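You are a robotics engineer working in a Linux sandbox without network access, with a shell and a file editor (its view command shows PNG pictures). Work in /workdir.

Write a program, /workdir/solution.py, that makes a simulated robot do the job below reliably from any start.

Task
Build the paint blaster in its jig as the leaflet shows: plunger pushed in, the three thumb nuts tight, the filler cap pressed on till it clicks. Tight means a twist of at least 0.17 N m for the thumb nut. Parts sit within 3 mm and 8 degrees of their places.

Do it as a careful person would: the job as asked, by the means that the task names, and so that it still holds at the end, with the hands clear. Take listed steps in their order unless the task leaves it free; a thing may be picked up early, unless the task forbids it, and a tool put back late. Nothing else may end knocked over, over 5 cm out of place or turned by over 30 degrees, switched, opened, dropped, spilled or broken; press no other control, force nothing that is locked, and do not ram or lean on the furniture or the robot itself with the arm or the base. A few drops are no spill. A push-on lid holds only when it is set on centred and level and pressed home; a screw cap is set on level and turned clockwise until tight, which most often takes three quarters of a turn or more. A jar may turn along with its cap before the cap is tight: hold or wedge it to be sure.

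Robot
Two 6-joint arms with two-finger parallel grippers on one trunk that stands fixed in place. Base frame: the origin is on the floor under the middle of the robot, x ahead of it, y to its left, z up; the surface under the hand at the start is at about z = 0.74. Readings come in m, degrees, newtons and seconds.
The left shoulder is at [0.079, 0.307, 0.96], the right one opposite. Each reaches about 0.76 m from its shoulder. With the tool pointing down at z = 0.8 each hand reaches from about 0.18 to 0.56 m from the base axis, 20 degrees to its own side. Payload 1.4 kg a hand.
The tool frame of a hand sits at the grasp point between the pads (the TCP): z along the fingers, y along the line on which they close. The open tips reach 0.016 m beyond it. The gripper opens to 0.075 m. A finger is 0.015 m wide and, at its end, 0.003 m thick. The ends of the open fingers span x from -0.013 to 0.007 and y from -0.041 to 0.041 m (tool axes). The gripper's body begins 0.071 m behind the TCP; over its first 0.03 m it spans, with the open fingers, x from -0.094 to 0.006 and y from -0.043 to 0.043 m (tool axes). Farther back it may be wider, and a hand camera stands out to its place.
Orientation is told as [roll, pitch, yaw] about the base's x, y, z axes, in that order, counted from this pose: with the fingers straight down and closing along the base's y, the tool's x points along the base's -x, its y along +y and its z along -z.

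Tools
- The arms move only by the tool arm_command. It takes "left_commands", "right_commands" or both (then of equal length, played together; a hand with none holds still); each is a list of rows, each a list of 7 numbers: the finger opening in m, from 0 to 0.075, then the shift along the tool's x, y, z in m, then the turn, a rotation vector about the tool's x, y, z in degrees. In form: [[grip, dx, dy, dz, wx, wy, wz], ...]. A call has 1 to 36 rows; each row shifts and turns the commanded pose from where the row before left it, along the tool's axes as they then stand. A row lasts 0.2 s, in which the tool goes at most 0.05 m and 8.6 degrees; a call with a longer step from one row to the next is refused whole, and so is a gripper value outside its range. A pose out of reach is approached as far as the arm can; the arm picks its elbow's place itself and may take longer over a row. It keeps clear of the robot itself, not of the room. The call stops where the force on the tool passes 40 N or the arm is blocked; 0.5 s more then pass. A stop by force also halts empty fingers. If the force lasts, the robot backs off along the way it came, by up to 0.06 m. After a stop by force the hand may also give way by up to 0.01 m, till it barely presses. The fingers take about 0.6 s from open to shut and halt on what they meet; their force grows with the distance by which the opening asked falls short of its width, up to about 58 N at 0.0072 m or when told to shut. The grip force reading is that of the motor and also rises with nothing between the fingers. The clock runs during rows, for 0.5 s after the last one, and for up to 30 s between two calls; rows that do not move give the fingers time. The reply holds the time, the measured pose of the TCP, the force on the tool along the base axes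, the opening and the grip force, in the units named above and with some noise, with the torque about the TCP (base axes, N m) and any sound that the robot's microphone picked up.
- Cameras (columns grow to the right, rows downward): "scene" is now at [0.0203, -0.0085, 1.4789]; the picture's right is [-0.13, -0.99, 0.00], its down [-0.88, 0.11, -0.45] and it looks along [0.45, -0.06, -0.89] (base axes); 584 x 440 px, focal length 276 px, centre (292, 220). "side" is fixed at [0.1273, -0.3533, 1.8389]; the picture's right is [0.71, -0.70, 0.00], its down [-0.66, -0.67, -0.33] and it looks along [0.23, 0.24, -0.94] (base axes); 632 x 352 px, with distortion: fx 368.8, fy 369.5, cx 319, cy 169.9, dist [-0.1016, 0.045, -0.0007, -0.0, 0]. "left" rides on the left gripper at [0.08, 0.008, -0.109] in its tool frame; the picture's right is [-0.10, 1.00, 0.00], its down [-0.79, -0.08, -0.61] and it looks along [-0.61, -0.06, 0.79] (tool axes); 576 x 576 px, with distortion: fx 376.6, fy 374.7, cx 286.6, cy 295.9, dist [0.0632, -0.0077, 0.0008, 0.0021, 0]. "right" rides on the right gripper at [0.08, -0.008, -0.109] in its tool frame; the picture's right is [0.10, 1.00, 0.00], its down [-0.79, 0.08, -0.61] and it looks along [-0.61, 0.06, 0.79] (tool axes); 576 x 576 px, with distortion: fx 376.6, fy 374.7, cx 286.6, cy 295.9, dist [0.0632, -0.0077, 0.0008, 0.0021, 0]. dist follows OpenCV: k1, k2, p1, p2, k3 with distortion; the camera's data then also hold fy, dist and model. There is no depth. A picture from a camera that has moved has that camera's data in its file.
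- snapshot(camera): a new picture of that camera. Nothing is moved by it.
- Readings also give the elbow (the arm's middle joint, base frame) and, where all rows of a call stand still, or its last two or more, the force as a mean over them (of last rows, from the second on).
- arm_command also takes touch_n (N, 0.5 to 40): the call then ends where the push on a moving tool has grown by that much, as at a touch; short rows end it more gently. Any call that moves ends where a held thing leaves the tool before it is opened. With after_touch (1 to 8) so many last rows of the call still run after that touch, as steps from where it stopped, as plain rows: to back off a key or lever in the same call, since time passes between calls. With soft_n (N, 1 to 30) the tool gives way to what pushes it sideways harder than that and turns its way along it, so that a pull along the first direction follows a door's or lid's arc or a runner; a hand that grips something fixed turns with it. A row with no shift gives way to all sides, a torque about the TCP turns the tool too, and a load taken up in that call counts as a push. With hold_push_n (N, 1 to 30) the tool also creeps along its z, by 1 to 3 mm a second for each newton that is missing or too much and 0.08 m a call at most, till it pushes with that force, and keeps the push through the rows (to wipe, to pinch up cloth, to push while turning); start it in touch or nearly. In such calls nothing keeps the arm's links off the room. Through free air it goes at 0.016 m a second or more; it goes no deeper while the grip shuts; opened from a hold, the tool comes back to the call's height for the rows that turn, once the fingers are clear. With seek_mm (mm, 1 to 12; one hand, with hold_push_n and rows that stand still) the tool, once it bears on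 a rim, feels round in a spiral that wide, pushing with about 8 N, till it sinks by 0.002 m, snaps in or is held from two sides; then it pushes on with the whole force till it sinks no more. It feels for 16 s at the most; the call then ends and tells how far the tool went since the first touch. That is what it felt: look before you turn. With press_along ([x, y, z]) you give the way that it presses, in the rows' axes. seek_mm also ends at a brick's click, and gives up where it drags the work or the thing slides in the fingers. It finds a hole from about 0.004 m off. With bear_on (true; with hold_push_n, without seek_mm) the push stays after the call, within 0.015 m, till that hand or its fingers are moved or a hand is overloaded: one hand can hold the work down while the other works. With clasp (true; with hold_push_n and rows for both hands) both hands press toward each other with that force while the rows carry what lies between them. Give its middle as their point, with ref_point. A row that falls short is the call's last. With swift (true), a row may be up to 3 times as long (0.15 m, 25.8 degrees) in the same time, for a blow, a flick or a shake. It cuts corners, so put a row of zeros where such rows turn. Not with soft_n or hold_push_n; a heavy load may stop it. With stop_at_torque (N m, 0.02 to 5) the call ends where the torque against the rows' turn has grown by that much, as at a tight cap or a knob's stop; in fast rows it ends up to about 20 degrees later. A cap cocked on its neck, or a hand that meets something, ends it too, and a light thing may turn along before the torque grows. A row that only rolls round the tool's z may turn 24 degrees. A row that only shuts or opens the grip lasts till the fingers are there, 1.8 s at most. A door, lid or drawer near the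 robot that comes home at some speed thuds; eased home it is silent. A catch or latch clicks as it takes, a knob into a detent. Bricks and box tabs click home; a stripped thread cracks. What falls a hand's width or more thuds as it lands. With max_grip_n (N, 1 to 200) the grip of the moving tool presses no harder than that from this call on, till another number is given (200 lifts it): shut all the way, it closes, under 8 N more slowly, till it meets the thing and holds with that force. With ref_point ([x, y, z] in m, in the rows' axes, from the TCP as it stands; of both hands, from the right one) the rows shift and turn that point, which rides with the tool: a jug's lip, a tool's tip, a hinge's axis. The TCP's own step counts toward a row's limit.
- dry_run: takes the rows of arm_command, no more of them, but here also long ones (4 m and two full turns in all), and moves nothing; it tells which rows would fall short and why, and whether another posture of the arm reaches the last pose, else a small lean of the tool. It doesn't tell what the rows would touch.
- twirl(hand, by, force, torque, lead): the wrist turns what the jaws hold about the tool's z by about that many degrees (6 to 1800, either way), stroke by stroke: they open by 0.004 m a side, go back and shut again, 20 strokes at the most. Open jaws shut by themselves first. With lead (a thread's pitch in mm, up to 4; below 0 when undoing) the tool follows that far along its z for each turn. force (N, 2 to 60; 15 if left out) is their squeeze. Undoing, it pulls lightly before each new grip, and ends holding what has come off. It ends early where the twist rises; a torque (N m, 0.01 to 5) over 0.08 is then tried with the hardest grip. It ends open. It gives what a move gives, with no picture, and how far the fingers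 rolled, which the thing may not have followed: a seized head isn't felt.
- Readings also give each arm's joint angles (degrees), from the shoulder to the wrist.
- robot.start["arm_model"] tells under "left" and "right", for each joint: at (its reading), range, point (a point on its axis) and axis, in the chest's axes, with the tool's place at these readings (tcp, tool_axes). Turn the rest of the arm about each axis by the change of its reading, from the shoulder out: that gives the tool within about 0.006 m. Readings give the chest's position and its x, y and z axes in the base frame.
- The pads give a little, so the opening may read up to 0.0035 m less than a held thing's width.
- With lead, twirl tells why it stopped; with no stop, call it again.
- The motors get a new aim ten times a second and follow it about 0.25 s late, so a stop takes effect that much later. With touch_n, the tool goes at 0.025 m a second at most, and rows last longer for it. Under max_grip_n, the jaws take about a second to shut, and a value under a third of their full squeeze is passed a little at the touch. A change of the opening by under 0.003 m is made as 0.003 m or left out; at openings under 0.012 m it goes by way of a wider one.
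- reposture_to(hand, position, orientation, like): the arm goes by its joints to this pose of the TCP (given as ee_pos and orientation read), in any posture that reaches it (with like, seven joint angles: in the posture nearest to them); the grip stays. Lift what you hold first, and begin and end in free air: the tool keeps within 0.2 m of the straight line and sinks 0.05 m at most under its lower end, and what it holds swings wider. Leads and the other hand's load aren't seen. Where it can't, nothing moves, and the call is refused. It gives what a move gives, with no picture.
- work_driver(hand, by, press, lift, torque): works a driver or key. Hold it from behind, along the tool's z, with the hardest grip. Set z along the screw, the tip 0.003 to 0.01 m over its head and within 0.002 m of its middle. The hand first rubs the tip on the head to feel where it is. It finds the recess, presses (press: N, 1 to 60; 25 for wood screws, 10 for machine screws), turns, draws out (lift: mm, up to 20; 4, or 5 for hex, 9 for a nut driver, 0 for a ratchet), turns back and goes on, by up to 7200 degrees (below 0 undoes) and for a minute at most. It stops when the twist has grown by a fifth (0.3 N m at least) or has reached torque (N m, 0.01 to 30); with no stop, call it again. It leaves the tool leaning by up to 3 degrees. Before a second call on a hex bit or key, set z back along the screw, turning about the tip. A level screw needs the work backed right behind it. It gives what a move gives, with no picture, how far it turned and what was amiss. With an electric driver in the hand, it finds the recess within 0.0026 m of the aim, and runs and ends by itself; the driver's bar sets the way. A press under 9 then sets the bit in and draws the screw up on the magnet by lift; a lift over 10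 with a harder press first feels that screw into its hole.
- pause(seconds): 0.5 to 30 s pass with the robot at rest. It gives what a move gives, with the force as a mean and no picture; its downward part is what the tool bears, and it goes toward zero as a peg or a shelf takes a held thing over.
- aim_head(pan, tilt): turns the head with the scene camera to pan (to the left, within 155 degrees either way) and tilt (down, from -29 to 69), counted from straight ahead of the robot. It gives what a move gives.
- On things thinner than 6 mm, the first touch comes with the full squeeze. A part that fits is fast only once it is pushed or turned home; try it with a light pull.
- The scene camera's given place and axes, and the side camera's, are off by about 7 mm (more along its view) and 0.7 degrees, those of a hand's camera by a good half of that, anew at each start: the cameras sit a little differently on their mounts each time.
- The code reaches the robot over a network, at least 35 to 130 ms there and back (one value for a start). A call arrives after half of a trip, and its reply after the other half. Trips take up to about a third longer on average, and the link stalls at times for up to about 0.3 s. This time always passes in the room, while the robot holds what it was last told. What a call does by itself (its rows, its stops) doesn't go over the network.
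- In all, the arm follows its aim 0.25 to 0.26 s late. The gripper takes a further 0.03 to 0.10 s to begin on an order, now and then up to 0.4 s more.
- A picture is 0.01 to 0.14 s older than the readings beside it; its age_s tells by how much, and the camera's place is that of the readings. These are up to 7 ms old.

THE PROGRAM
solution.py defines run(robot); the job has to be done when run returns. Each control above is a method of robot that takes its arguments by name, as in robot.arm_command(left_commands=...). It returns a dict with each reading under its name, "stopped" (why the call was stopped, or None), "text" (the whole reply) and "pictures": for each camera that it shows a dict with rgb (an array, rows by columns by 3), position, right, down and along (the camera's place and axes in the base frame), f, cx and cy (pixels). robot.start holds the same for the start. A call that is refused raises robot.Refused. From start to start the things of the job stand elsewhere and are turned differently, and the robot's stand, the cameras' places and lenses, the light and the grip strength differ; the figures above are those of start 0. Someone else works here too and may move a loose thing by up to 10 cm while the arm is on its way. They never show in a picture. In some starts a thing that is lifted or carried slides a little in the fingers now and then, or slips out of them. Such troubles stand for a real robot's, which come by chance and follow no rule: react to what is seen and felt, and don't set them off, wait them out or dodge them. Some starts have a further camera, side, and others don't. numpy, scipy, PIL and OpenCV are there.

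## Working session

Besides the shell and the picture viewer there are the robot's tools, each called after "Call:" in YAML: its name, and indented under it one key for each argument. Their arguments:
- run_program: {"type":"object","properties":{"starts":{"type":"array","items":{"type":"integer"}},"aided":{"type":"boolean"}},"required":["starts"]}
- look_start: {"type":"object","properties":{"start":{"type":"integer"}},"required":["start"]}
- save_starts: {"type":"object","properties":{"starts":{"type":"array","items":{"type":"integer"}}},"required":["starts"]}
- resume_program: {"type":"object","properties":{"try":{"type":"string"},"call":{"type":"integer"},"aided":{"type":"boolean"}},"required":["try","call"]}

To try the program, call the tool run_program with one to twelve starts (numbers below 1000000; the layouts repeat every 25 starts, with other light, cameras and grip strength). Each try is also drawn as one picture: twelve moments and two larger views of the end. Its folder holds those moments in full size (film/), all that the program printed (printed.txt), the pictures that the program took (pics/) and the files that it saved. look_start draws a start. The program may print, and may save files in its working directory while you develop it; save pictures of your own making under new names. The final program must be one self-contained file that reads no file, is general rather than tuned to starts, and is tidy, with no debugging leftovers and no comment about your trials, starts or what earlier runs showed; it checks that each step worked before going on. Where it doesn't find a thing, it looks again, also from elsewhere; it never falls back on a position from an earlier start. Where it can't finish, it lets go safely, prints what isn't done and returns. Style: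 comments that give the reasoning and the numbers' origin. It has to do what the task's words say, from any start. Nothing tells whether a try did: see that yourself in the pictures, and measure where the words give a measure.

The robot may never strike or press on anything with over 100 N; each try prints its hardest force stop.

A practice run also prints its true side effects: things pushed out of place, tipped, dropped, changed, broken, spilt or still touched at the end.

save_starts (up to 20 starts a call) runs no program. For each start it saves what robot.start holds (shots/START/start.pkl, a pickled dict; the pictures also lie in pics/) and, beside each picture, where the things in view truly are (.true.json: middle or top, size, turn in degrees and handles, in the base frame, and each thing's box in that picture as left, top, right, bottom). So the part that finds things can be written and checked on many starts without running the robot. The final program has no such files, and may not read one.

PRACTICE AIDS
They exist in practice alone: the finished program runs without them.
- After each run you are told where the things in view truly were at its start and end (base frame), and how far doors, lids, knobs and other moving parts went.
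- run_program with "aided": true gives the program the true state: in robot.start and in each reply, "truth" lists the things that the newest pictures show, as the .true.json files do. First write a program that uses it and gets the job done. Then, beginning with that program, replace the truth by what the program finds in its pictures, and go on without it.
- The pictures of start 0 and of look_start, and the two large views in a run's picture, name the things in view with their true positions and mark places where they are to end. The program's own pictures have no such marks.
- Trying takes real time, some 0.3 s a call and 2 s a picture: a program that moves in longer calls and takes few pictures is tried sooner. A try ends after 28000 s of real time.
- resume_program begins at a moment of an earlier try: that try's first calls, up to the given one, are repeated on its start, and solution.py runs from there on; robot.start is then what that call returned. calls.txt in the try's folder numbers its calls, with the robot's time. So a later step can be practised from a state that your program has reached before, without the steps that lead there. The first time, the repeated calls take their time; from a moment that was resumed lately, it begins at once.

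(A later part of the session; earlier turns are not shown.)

View /workdir/tmp/a.png

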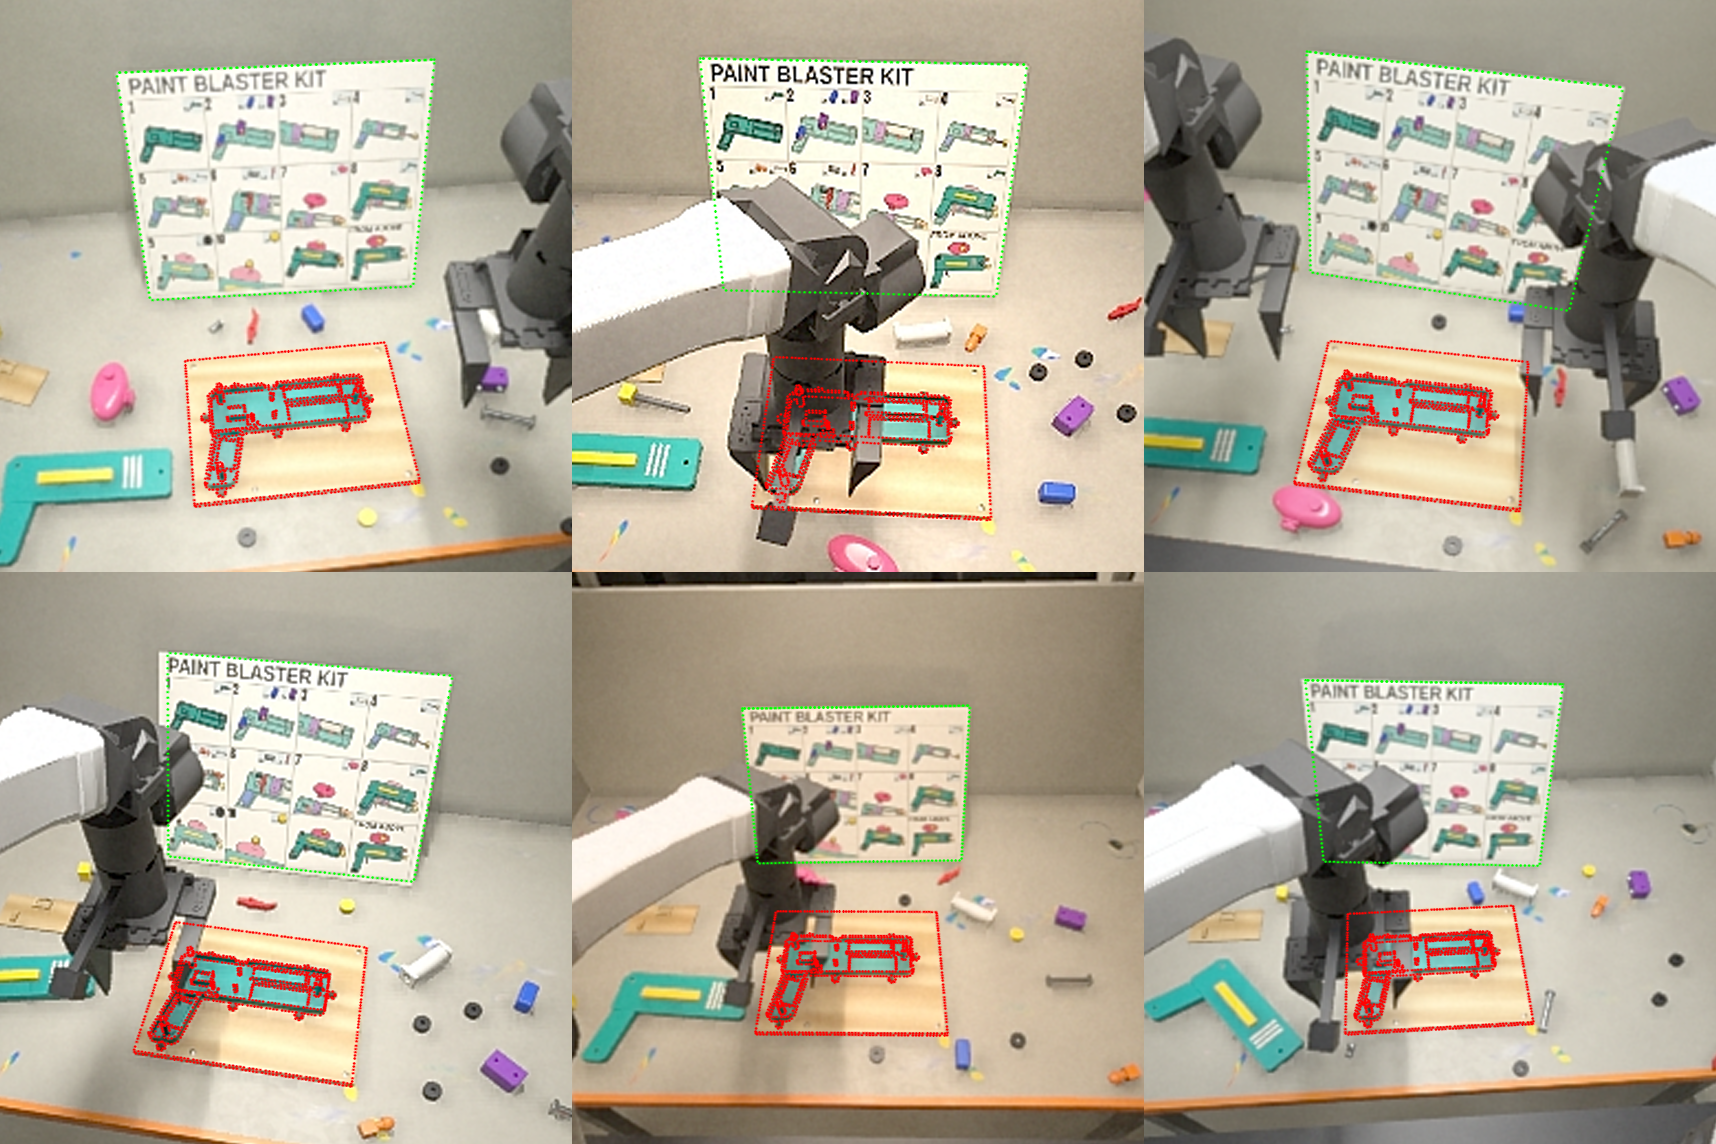

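```bash
cd /workdir; ls -la . src dev runs
```

```text
.:
total 44
drwxr-xr-x  9 agent agent 4096 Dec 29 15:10 .
drwxr-xr-x 22 root  root  4096 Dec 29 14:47 ..
drwxr-xr-x  2 agent agent 4096 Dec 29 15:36 dev
drwxr-xr-x  2 agent agent 4096 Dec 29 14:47 pics
drwxr-xr-x 13 agent agent 4096 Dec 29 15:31 runs
drwxr-xr-x 32 agent agent 4096 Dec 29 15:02 shots
-rw-r--r--  1 agent agent 3591 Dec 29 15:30 solution.py
drwxr-xr-x  2 agent agent 4096 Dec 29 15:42 src
drwxr-xr-x  3 agent agent 4096 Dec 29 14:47 start0
drwxr-xr-x  2 agent agent 4096 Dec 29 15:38 tmp

dev:
total 96
drwxr-xr-x 2 agent agent  4096 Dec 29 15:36 .
drwxr-xr-x 9 agent agent  4096 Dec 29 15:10 ..
-rw-r--r-- 1 agent agent  4764 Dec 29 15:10 ba.py
-rw-r--r-- 1 agent agent   631 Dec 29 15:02 cam.py
-rw-r--r-- 1 agent agent  2163 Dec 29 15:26 err2.py
-rw-r--r-- 1 agent agent  1559 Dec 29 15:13 errfit.py
-rw-r--r-- 1 agent agent  1121 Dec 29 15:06 exp_base.py
-rw-r--r-- 1 agent agent  2568 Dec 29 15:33 fingerfit.py
-rw-r--r-- 1 agent agent  1637 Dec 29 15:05 kin.py
-rw-r--r-- 1 agent agent  3726 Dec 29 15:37 lib.py
-rw-r--r-- 1 agent agent   735 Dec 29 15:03 mont.py
-rw-r--r-- 1 agent agent 11971 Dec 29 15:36 old_vision.py
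-rw-r--r-- 1 agent agent  6078 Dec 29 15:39 partfit.py
-rw-r--r-- 1 agent agent   359 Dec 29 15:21 parts_data.py
-rw-r--r-- 1 agent agent   889 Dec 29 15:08 rect.py
-rw-r--r-- 1 agent agent  3667 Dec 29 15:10 shellfit.py
-rw-r--r-- 1 agent agent  2951 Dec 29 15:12 shellfit2.py
-rw-r--r-- 1 agent agent  1672 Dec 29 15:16 sweep.py
-rw-r--r-- 1 agent agent   954 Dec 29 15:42 t.py
-rw-r--r-- 1 agent agent   374 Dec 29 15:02 truth.py

runs:
total 52
drwxr-xr-x 13 agent agent 4096 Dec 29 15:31 .
drwxr-xr-x  9 agent agent 4096 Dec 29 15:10 ..
drwxr-xr-x  3 agent agent 4096 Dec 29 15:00 002_start1
drwxr-xr-x  4 agent agent 4096 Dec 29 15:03 004_start0
drwxr-xr-x  4 agent agent 4096 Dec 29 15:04 005_start0
drwxr-xr-x  4 agent agent 4096 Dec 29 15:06 006_start0
drwxr-xr-x  4 agent agent 4096 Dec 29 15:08 007_start0
drwxr-xr-x  4 agent agent 4096 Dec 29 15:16 008_start1
drwxr-xr-x  4 agent agent 4096 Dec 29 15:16 008_start10
drwxr-xr-x  4 agent agent 4096 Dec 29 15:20 009_start10
drwxr-xr-x  4 agent agent 4096 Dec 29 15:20 009_start4
drwxr-xr-x  4 agent agent 4096 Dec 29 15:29 010_start10
drwxr-xr-x  4 agent agent 4096 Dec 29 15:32 011_start4

src:
total 44
drwxr-xr-x 2 agent agent  4096 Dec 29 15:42 .
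drwxr-xr-x 9 agent agent  4096 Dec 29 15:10 ..
-rw-r--r-- 1 agent agent  3868 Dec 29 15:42 a_geom.py
-rw-r--r-- 1 agent agent 19316 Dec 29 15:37 b_vision.py
-rw-r--r-- 1 agent agent  9724 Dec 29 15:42 c_models.py
```

```bash
cd /workdir; cat src/a_geom.py src/b_vision.py
```

```text
import functools

import cv2
import numpy as np
from scipy.spatial.transform import Rotation

# ---------------------------------------------------------------------------------------------
# Geometry. All lengths are in mm and all poses are 4 x 4 matrices; only Arm talks in metres.
# ---------------------------------------------------------------------------------------------
X, Y, Z = np.eye(3)


def unit(v):
    v = np.asarray(v, float)
    return v / np.maximum(np.linalg.norm(v, axis=-1, keepdims=True), 1e-12)


def rot(v):
    """Rotation matrix of a rotation vector in radians."""
    return cv2.Rodrigues(np.array(v, float))[0]


def rotvec(R):
    return Rotation.from_matrix(R[:3, :3]).as_rotvec()


def pose(R=None, p=(0, 0, 0)):
    T = np.eye(4)
    T[:3, 3] = p
    if R is not None:
        T[:3, :3] = R
    return T


def shift(x=0.0, y=0.0, z=0.0):
    return pose(None, (x, y, z))


def turn(axis, degrees):
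    return pose(rot(unit(axis) * np.radians(degrees)))


def flat(x, y, z, yaw):
    return shift(x, y, z) @ turn(Z, yaw)


def inv(T):
    return pose(T[:3, :3].T, -T[:3, :3].T @ T[:3, 3])


def apply(T, P):
    return np.asarray(P, float) @ T[:3, :3].T + T[:3, 3]


def twist(v):
    """The pose of a small motion: a shift in mm, then a rotation vector in radians."""
    return pose(rot(v[3:]), v[:3])


def untwist(T):
    return np.r_[T[:3, 3], rotvec(T)]


def yaw_of(T):
    return np.degrees(np.arctan2(T[1, 0], T[0, 0]))


def tilt_of(T):
    return np.degrees(np.arccos(np.clip(T[2, 2], -1, 1)))


def wrap(degrees, period=360.0):
    return (degrees + period / 2) % period - period / 2


def gap(A, B):
    """Distance in mm and angle in degrees between two poses."""
    d = untwist(inv(A) @ B)
    return np.linalg.norm(d[:3]), np.degrees(np.linalg.norm(d[3:]))


def square_up(R):
    u, _, vt = np.linalg.svd(np.array(R, float))
    return u @ vt


# A solid is convex and given as a stack of rings of points: an array (rings, corners, 3).
def prism(outline, z0, z1):
    o = np.array(outline, float)
    return np.array([np.c_[o, np.full(len(o), z)] for z in (z0, z1)])


def box(x0, x1, y0, y1, z0, z1):
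    return prism([(x0, y0), (x1, y0), (x1, y1), (x0, y1)], z0, z1)


def lathe(x, y, profile, n=16, phase=0.0):
    """Round solid about a vertical axis; the profile lists (radius, height)."""
    a = (np.arange(n) + phase) * 2 * np.pi / n
    return np.array([np.c_[x + r * np.cos(a), y + r * np.sin(a), np.full(n, z)] for r, z in profile])


def post(x, y, r, z0, z1, n=16):
    return lathe(x, y, [(r, z0), (r, z1)], n)


def along_x(solid):
    """Lay a solid down, so that its z becomes x (and its x, y become y, z)."""
    return solid[..., [2, 0, 1]]


def inset(outline, d):
    o = np.array(outline, float)
    t = unit(np.roll(o, -1, 0) - o)
    n = np.c_[-t[:, 1], t[:, 0]]
    m = np.roll(n, 1, 0)
    return o + d * (n + m) / (1 + (n * m).sum(1))[:, None]


def walls(outline, thick, z0, z1, notches=()):
    """Walls inside an anticlockwise outline. A notch is (side, axis, from, to, sill height)."""
    o, i = np.array(outline, float), inset(outline, thick)
    out = []
    for k in range(len(o)):
        k1 = (k + 1) % len(o)
        a, b = o[k], i[k]
        for _, axis, c0, c1, sill in [n for n in notches if n[0] == k]:
            for c, top in ((c0, z1), (c1, sill)):
                a1, b1 = a.copy(), b.copy()
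                a1[axis] = b1[axis] = c
                out.append(prism([a, a1, b1, b], z0, top))
                a, b = a1, b1
        out.append(prism([a, o[k1], i[k1], b], z0, z1))
    return out


def pocket(x, y, dx, dy, z0, z1, thick, yaw=0.0):
    """Low walls round an opening of dx by dy with its middle at x, y."""
    a, b = dx / 2 + thick, dy / 2 + thick
    return [apply(flat(x, y, 0, yaw), s) for s in walls([(-a, -b), (a, -b), (a, b), (-a, b)], thick, z0, z1)]
# ---------------------------------------------------------------------------------------------
# Vision: bodies are modelled as convex solids, and their edges are laid over the pictures.
# ---------------------------------------------------------------------------------------------
# Colours of upward faces as the cameras show them (RGB). They only predict the sign and the hue
# of the step across an edge. The last number is 0 where the brightness can't be foretold: metal
# mirrors the lamps, and white plastic is brighter or darker than the table as the shadows fall.
PAINTS = {
    'table': (178, 174, 160, 1), 'wood': (225, 185, 125, 1), 'teal': (35, 160, 148, 1),
    'blue': (45, 80, 205, 1), 'purple': (115, 45, 165, 1), 'white': (225, 220, 203, 0),
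    'orange': (240, 115, 35, 1), 'red': (220, 45, 40, 1), 'pink': (240, 75, 135, 1),
    'yellow': (235, 205, 40, 1), 'black': (50, 50, 50, 1), 'hole': (10, 10, 10, 1),
    'metal': (125, 122, 118, 0), 'rod': (80, 80, 80, 1), 'finger': (48, 47, 44, 1),
}
PAINT_INDEX = {name: i for i, name in enumerate(PAINTS)}
PAINT_RGB = np.array([v[:3] for v in PAINTS.values()], float)
PAINT_SURE = np.array([v[3] for v in PAINTS.values()], bool)
# Brightness and two hue axes of the log of RGB. Shadows shift only the first.
OPPONENT = np.array([[1 / 3, 1 / 3, 1 / 3], [0.8, -0.8, 0], [0.5, 0.5, -1.0]], np.float32)


def tones(rgb):
    return np.log(np.asarray(rgb, np.float32) + 25) @ OPPONENT.T


class Shape:
    """A body made of convex solids, with points along all its edges."""

    def __init__(self, items, step=2.0, rough=False):
        """items: (solid, name of its paint) pairs. A rough body is known by its texture alone."""
        verts, planes, edges = [], [], []
        for solid, _ in items:
            k, n = solid.shape[:2]
            idx = np.arange(k * n).reshape(k, n) + sum(map(len, verts))
            mid = solid.mean((0, 1))
            nxt = np.roll(solid, -1, 1)
            side = np.cross(nxt[1:] - solid[:-1], solid[1:] - nxt[:-1]).reshape(-1, 3)
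            caps = [np.cross(solid[r] - mid, nxt[r] - mid).sum(0) for r in (0, -1)]
            at = np.vstack([((solid[1:] + nxt[:-1]) / 2).reshape(-1, 3), solid[0].mean(0), solid[-1].mean(0)])
            normal = unit(np.vstack([side] + caps))
            normal *= np.where(((at - mid) * normal).sum(1) < 0, -1, 1)[:, None]
            f0 = sum(map(len, planes))
            face = np.arange((k - 1) * n).reshape(k - 1, n) + f0
            rings = np.vstack([np.full(n, f0 + (k - 1) * n), face, np.full(n, f0 + (k - 1) * n + 1)])
            for parts in ((idx, np.roll(idx, -1, 1), rings[:-1], rings[1:]),
                          (idx[:-1], idx[1:], np.roll(face, 1, 1), face)):
                edges.append(np.stack([a.ravel() for a in np.broadcast_arrays(*parts, len(verts))], 1))
            planes.append(np.c_[normal, -(at * normal).sum(1)])
            verts.append(solid.reshape(-1, 3))
        self.items, self.rough = items, rough
        self.paint = np.array([PAINT_INDEX[name] for _, name in items])
        self.verts, self.planes = np.vstack(verts), np.vstack(planes)
        self.faces = np.array([len(p) for p in planes])
        self.first_face = np.cumsum(self.faces) - self.faces
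        self.first_vert = np.cumsum([0] + [len(v) for v in verts[:-1]])
        self.middle = (self.verts.min(0) + self.verts.max(0)) / 2
        self.radius = np.linalg.norm(self.verts - self.middle, axis=1).max()
        e = np.vstack(edges)
        length = np.linalg.norm(self.verts[e[:, 1]] - self.verts[e[:, 0]], axis=1)
        e, length = e[length > 0.3], length[length > 0.3]
        count = np.maximum(1, np.round(length / step)).astype(int)
        self.frac = np.concatenate([(np.arange(c) + 0.5) / c for c in count])
        e, self.share = np.repeat(e, count, 0), np.repeat(length / count, count)
        a, b = self.verts[e[:, 0]], self.verts[e[:, 1]]
        self.ends, self.owner = e[:, :2], e[:, 4]
        self.points, self.tangents = a + (b - a) * self.frac[:, None], unit(b - a)
        self.n1, self.n2 = self.planes[e[:, 2], :3], self.planes[e[:, 3], :3]
        # Faces that meet at under 35 degrees are facets of something round: no crease shows.
        self.sharp = (self.n1 * self.n2).sum(1) < 0.82

    def depth_of(self, P):
        """How deep the points lie in the body; below zero outside, never more than they are away."""
        d = P @ self.planes[:, :3].T + self.planes[:, 3]
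        return -np.maximum.reduceat(d, self.first_face, 1).min(1)


def cast(bodies, rays):
    """First hits of camera rays (z = 1) on (shape, pose in the camera) pairs.

    Gives the depth, the face's normal, the paint and the index of the body (-1: none).
    """
    depth, normal = np.full(len(rays), np.inf), np.zeros((len(rays), 3))
    paint, who = np.zeros(len(rays), int), np.full(len(rays), -1)
    for index, (shape, T) in enumerate(bodies):
        V = apply(T, shape.verts)
        uv = V[:, :2] / np.maximum(V[:, 2:], 1e-3)
        lo, hi = np.minimum.reduceat(uv, shape.first_vert), np.maximum.reduceat(uv, shape.first_vert)
        near = np.nonzero(((rays[:, :2] >= lo.min(0)) & (rays[:, :2] <= hi.max(0))).all(1))[0]
        u, v = rays[near, :1], rays[near, 1:2]
        r, s = np.nonzero((u >= lo[:, 0]) & (u <= hi[:, 0]) & (v >= lo[:, 1]) & (v <= hi[:, 1]))
        if not len(r):
            continue
        r, count = near[r], shape.faces[s]
        start = np.cumsum(count) - count
        face = np.repeat(shape.first_face[s] - start, count) + np.arange(count.sum())
        n = shape.planes[:, :3] @ T[:3, :3].T
        d = shape.planes[:, 3] - n @ T[:3, 3]
        rate = n[face, 0] * np.repeat(rays[r, 0], count) + n[face, 1] * np.repeat(rays[r, 1], count) + n[face, 2]
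        t = -d[face] / np.where(np.abs(rate) < 1e-9, 1e-9, rate)
        inward = rate <= -1e-9
        enter = np.maximum.reduceat(np.where(inward, t, -np.inf), start)
        leave = np.minimum.reduceat(np.where(inward, np.inf, t), start)
        entry = np.maximum.reduceat(np.where(t == np.repeat(enter, count), face, 0), start)
        hit = np.nonzero((enter < leave) & (enter > 0) & (enter < depth[r]))[0]
        hit = hit[np.argsort(-enter[hit])]
        depth[r[hit]], normal[r[hit]] = enter[hit], n[entry[hit]]
        paint[r[hit]], who[r[hit]] = shape.paint[s[hit]], index
    return depth, normal, paint, who


class Picture:
    """One picture with its lens. `cam` is the camera's pose: as told at first, then as corrected."""

    def __init__(self, data):
        self.rgb = np.asarray(data['rgb'])
        self.size = np.array(self.rgb.shape[1::-1])
        self.f = np.array([data['f'], data.get('fy') or data['f']], float)
        self.c = np.array([data['cx'], data['cy']], float)
        self.dist = np.zeros(5) if data.get('dist') is None else np.array(data['dist'], float)
        axes = np.array([data['right'], data['down'], data['along']], float).T
        self.cam = self.told = pose(square_up(axes), np.array(data['position']) * 1000)
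        self.layers = {}

    def project(self, P):
        """Pixels of points given in the camera's frame."""
        z = np.maximum(P[..., 2], 1)
        x, y = P[..., 0] / z, P[..., 1] / z
        r = np.minimum(x * x + y * y, 2.5)
        k1, k2, p1, p2, k3 = self.dist
        g = 1 + r * (k1 + r * (k2 + r * k3))
        return np.stack([x * g + 2 * p1 * x * y + p2 * (r + 2 * x * x),
                         y * g + p1 * (r + 2 * y * y) + 2 * p2 * x * y], -1) * self.f + self.c

    def pixels(self, P):
        return self.project(apply(inv(self.cam), P))

    def rays(self, px):
        K = np.array([[self.f[0], 0, self.c[0]], [0, self.f[1], self.c[1]], [0, 0, 1]])
        xy = cv2.undistortPoints(np.array(px, float).reshape(-1, 1, 2), K, self.dist).reshape(-1, 2)
        return np.c_[xy, np.ones(len(xy))]

    def on_level(self, px, z):
        """Where the pixels' rays meet the level z."""
        r = self.rays(px) @ self.cam[:3, :3].T
        return self.cam[:3, 3] + r * ((z - self.cam[2, 3]) / np.minimum(r[:, 2:], -1e-3))

    def inside(self, px, margin=3):
        return ((px > margin) & (px < self.size - 1 - margin)).all(-1)

    def scale(self, p):
        """Pixels to the mm at a point."""
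        return self.f[0] / max(apply(inv(self.cam), p)[2], 20)

    def layer(self, blur, pitch=0):
        """The picture smoothed; with a pitch in pixels, bright just where it has stripes that fine."""
        if (blur, pitch) not in self.layers:
            image = self.rgb.astype(np.float32)
            if pitch:
                def disc(d):
                    return cv2.getStructuringElement(cv2.MORPH_ELLIPSE, (int(d) | 1,) * 2)
                grey = np.log(cv2.GaussianBlur(image.mean(2), (0, 0), 0.6) + 25)
                lines = np.maximum(*(cv2.morphologyEx(grey, op, disc(pitch * 0.8 + 2))
                                     for op in (cv2.MORPH_TOPHAT, cv2.MORPH_BLACKHAT)))
                lines = cv2.morphologyEx(np.clip((lines - 0.06) / 0.1, 0, 1), cv2.MORPH_CLOSE, disc(pitch * 1.2))
                image = np.dstack([60 + 100 * cv2.morphologyEx(lines, cv2.MORPH_OPEN, disc(pitch * 1.6))] * 3)
            self.layers[blur, pitch] = cv2.GaussianBlur(image, (0, 0), blur)
        return self.layers[blur, pitch]


def sample(image, px):
    px = px.astype(np.float32)
    return cv2.remap(image, px[..., 0], px[..., 1], cv2.INTER_LINEAR, borderMode=cv2.BORDER_REPLICATE)


class Edges:
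    """The edge points of one body that should show in a picture, and the colour step across each."""

    def __init__(self, pic, shape, T, others=(), most=600):
        self.pic, self.shape = pic, shape
        # The turns of the spring are 3.4 mm apart.
        self.pitch = max(2, round(3.4 * pic.scale(apply(T, shape.middle)))) if shape.rough else 0
        eye = inv(pic.cam)
        bodies = [(s, eye @ B) for s, B in [(shape, T)] + list(others)]
        T, up = bodies[0][1], eye[:3, 2]
        sight = inv(T)[:3, 3] - shape.points
        a, b = (sight * shape.n1).sum(1) > 0, (sight * shape.n2).sum(1) > 0
        i = np.nonzero((a != b) | (a & shape.sharp))[0]
        P = apply(T, shape.points[i])
        keep = pic.inside(pic.project(P)) & (P[:, 2] > 20) & (np.hypot(P[:, 0], P[:, 1]) < 1.55 * P[:, 2])
        thin = max(1.0, keep.sum() / most)
        self.framed = keep.mean() if len(keep) else 0.0
        keep = np.nonzero(keep)[0][np.arange(0, keep.sum() - 0.5, thin).astype(int)]
        i, P = i[keep], P[keep]
        # Two rays pass a hair to either side of each point and tell what is seen there.
        across = np.cross(P, shape.tangents[i] @ T[:3, :3].T)
        slant = np.linalg.norm(across, axis=1) / np.linalg.norm(P, axis=1)
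        both = np.vstack([P + 0.06 * unit(across), P - 0.06 * unit(across)])
        depth, normal, paint, who = (v.reshape((2, len(i)) + v.shape[1:]) for v in cast(bodies, both / both[:, 2:]))
        # Light comes from above: upright faces get about a third of what level ones get.
        normal[who < 0] = up
        shade = 0.38 + 0.62 * np.clip(normal @ up, -0.2, 1)
        look = tones(PAINT_RGB[paint] * shade[..., None])
        step = look[0] - look[1]
        self.outline = paint[0] != paint[1]
        if shape.rough:
            step = np.outer((who[0] == 0) * 1.0 - (who[1] == 0), X)
        # Shadows change the brightness and not the hue, so the hue leads wherever it changes.
        coloured = np.linalg.norm(step[:, 1:], axis=1) > 0.3
        sure = PAINT_SURE[paint].all(0) | (paint == PAINT_INDEX['white']).all(0) | shape.rough
        self.gain = np.where(coloured[:, None], (0.3, 1, 1), 1)
        step *= self.gain
        step[~sure, 0] = 0
        self.signed = coloured | (sure & (np.linalg.norm(step, axis=1) > 0.15))
        self.step, self.index = unit(step), i
        # An outline between two paints is a true step; a crease is rounded and only shaded.
        self.weight = np.where(self.outline, 1.0, 0.5) * np.minimum(
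            thin * shape.share[i] * slant * pic.f[0] / P[:, 2] / 4, 1.5)
        hidden = depth.max(0) < P[:, 2] - 1.0
        self.clear = self.framed * (1 - (hidden & (who > 0).any(0)).sum() / max(len(i), 1))
        shows = self.signed | (~sure & (self.outline | ((normal[0] * normal[1]).sum(1) < 0.82)))
        own = (who == 0).any(0) & ((who == 0) | (depth > P[:, 2] - 1.0)).all(0)
        self.only(~hidden & own & (slant > 0.2) & shows)

    def only(self, keep):
        for name in ('index', 'step', 'gain', 'signed', 'outline', 'weight'):
            setattr(self, name, getattr(self, name)[keep])
        return self

    def lay(self, T):
        """The points' pixels, the normals there, and how a pixel moves as its point moves in the body."""
        T = inv(self.pic.cam) @ T
        P = apply(T, self.shape.points[self.index])
        px = self.pic.project(P)
        slope = np.stack([self.pic.project(P + 0.05 * T[:3, k]) - px for k in range(3)], 2) / 0.05
        t = unit(np.einsum('nij,nj->ni', slope, self.shape.tangents[self.index]))
        return px, np.c_[-t[:, 1], t[:, 0]], slope

    def likeness(self, rise):
        """How much of each rise (points, places, tones) is of the kind that the point expects."""
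        rise = rise * self.gain[:, None].astype(np.float32)
        along = np.maximum(np.einsum('nsc,nc->ns', rise, self.step.astype(np.float32)), 0)
        whole = np.sqrt(np.einsum('nsc,nsc->ns', rise, rise)) + 1e-6
        # Edges between two greys are faint; they count from half the strength on.
        return np.where(self.signed[:, None], along ** 3 / whole ** 2, 2 * whole)

    def match(self, T, reach):
        """Offsets in pixels to the like steps in the picture, sought about `reach` pixels round.

        Also gives how sure each is (0 to 1) and how it changes as the point moves in the body's axes.
        """
        px, n, slope = self.lay(T)
        coarse = max(1, round(reach / 3))
        image = self.pic.layer(0.6 * coarse, self.pitch)
        half = round(2.5 * reach / coarse + 2)
        s = np.arange(-half, half + 0.1, 0.5) * coarse
        line, t = px[:, None] + n[:, None] * s[:, None], n[:, None, ::-1] * (1, -1)
        v = sum(sample(image, line + k * t) for k in (-1.2, 0, 1.2)) / 3
        # Steps are taken relative to one level for each line: a log would pull them to the dark side.
        level = v[:, np.abs(s) <= reach + 1.5].mean(1, keepdims=True) + 25
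        g = self.likeness(((v[:, 2:] - v[:, :-2]) / level) @ OPPONENT.T)
        left, mid, right = g[:, :-2], g[:, 1:-1], g[:, 2:]
        at = s[2:-2] + 0.25 * coarse * (left - right) / np.minimum(left - 2 * mid + right, -1e-9)
        # Each peak votes by its strength (a step of 6% a pixel counts half) and by its nearness.
        vote = np.where((mid >= left) & (mid > right), mid ** 2 / (mid ** 2 + 0.06 ** 2), 0)
        at = np.where(vote > 0, at, 0)
        vote *= np.exp(-0.5 * (at / reach) ** 2)
        total = np.maximum(vote.sum(1), 1e-9)
        offset = (vote * at).sum(1) / total
        spread = (vote * (at - offset[:, None]) ** 2).sum(1) / total
        sure = np.minimum(total, 1) / (1 + spread / (0.4 + 0.25 * reach ** 2))
        return offset, sure, np.einsum('ni,nij->nj', n, slope)


def spread_of(mm, degrees):
    """Six standard deviations, in the units of a twist."""
    return np.r_[np.broadcast_to(mm, 3), np.radians(np.broadcast_to(degrees, 3))]


class Fit:
    """Draws a body's edges onto those in a picture, from coarse to fine.

    The body is expected at `prior`, give or take `spread` along and about the axes of `frame`.
    T is the pose found, score the share of its edges that the picture bears out, and info the
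    information that the picture gives on a twist in that frame.
    """

    def __init__(self, pic, shape, T, spread, reach, others=(), frame=None, prior=None, most=600):
        prior = T if prior is None else prior
        self.frame = F = shift(*apply(prior, shape.middle)) if frame is None else frame
        self.T, self.score, self.info, self.clear, self.length = T, 0.0, np.zeros((6, 6)), 0.0, 0.0
        for reach in [r for r in (24, 16, 11, 7.5, 5, 3.3, 2.2, 1.5) if r <= reach] + [1.0]:
            edges = Edges(pic, shape, self.T, others, most)
            if reach > 3 and edges.outline.sum() > 12:
                edges.only(edges.outline)
            if len(edges.index) < 6:
                self.score = 0.0
                return
            for _ in range(3):
                offset, sure, G = edges.match(self.T, reach)
                B = inv(F) @ self.T
                G = G @ B[:3, :3].T
                J = np.c_[G, np.cross(apply(B, shape.points[edges.index]), G)]
                # The points' errors aren't independent: one of unit weight is taken as good to a pixel.
                w = sure * edges.weight / max(1.0, reach / 2) ** 2
                self.info = J.T @ (J * w[:, None])
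                away = untwist(B @ inv(prior) @ F)
                d = np.linalg.solve(self.info + np.diag(spread ** -2.0), J.T @ (w * offset) - away / spread ** 2)
                self.T = F @ twist(d) @ B
            self.score = np.average(sure, weights=edges.weight)
            self.clear, self.length = edges.clear, 4 * edges.weight.sum()


def search(pic, shape, T, radius, turns, others=(), count=4):
    """The likeliest poses of a body that lies as at T, but shifted and turned on its level."""
    middle = apply(T, shape.middle)
    scale = pic.scale(middle)
    # The grid is a 15th of the body's radius wide, but between 1.3 and 5 pixels.
    cell = np.clip(shape.radius * scale / 15, 1.3, 5)
    steps = np.arange(-round(radius * scale / cell), round(radius * scale / cell) + 1) * cell / scale
    grid = np.array([(x, y, 0) for x in steps for y in steps if np.hypot(x, y) <= radius + 1])
    eye, found, slopes = inv(pic.cam), [], None
    for angle in turns:
        B = shift(*middle) @ turn(Z, angle) @ shift(*-middle) @ T
        edges = Edges(pic, shape, B, most=160)
        if len(edges.index) < 8:
            continue
        if slopes is None:
            blur = round(cell * 0.6, 1)
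            slopes = np.dstack(np.gradient(tones(pic.layer(blur, edges.pitch)) * (blur / 0.6) ** 0.5, axis=(1, 0)))
        n = edges.lay(B)[1].astype(np.float32)[:, None]
        px = pic.project(apply(eye @ B, shape.points[edges.index])[:, None] + grid @ eye[:3, :3].T)
        g = slopes[tuple(np.clip(px + 0.5, 0, pic.size - 1).astype(int).T[::-1].swapaxes(1, 2))]
        like = edges.likeness(g[..., :3] * n[..., :1] + g[..., 3:] * n[..., 1:])
        stray = edges.likeness(g[..., :3] * n[..., 1:] - g[..., 3:] * n[..., :1])
        # A step counts if it runs along the edge, not across it.
        vote = like ** 2 / (like ** 2 + 6 * stray ** 2 + 0.04 ** 2) * pic.inside(px)
        score = edges.weight @ vote / edges.weight.sum()
        for k in np.argsort(-score)[:12]:
            found.append((score[k], shift(*grid[k]) @ B))
    best = []
    for _, B in sorted(found, key=lambda f: -f[0]):
        if all(np.abs(apply(B, shape.verts) - apply(C, shape.verts)).max() > 3.5 * cell / scale for C in best):
            best.append(B)
            if len(best) == count:
                break
    return [Fit(pic, shape, B, spread_of((6, 6, 1.5), (0.7, 0.7, 8)), 1.7 * cell, others, most=250) for B in best]
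```

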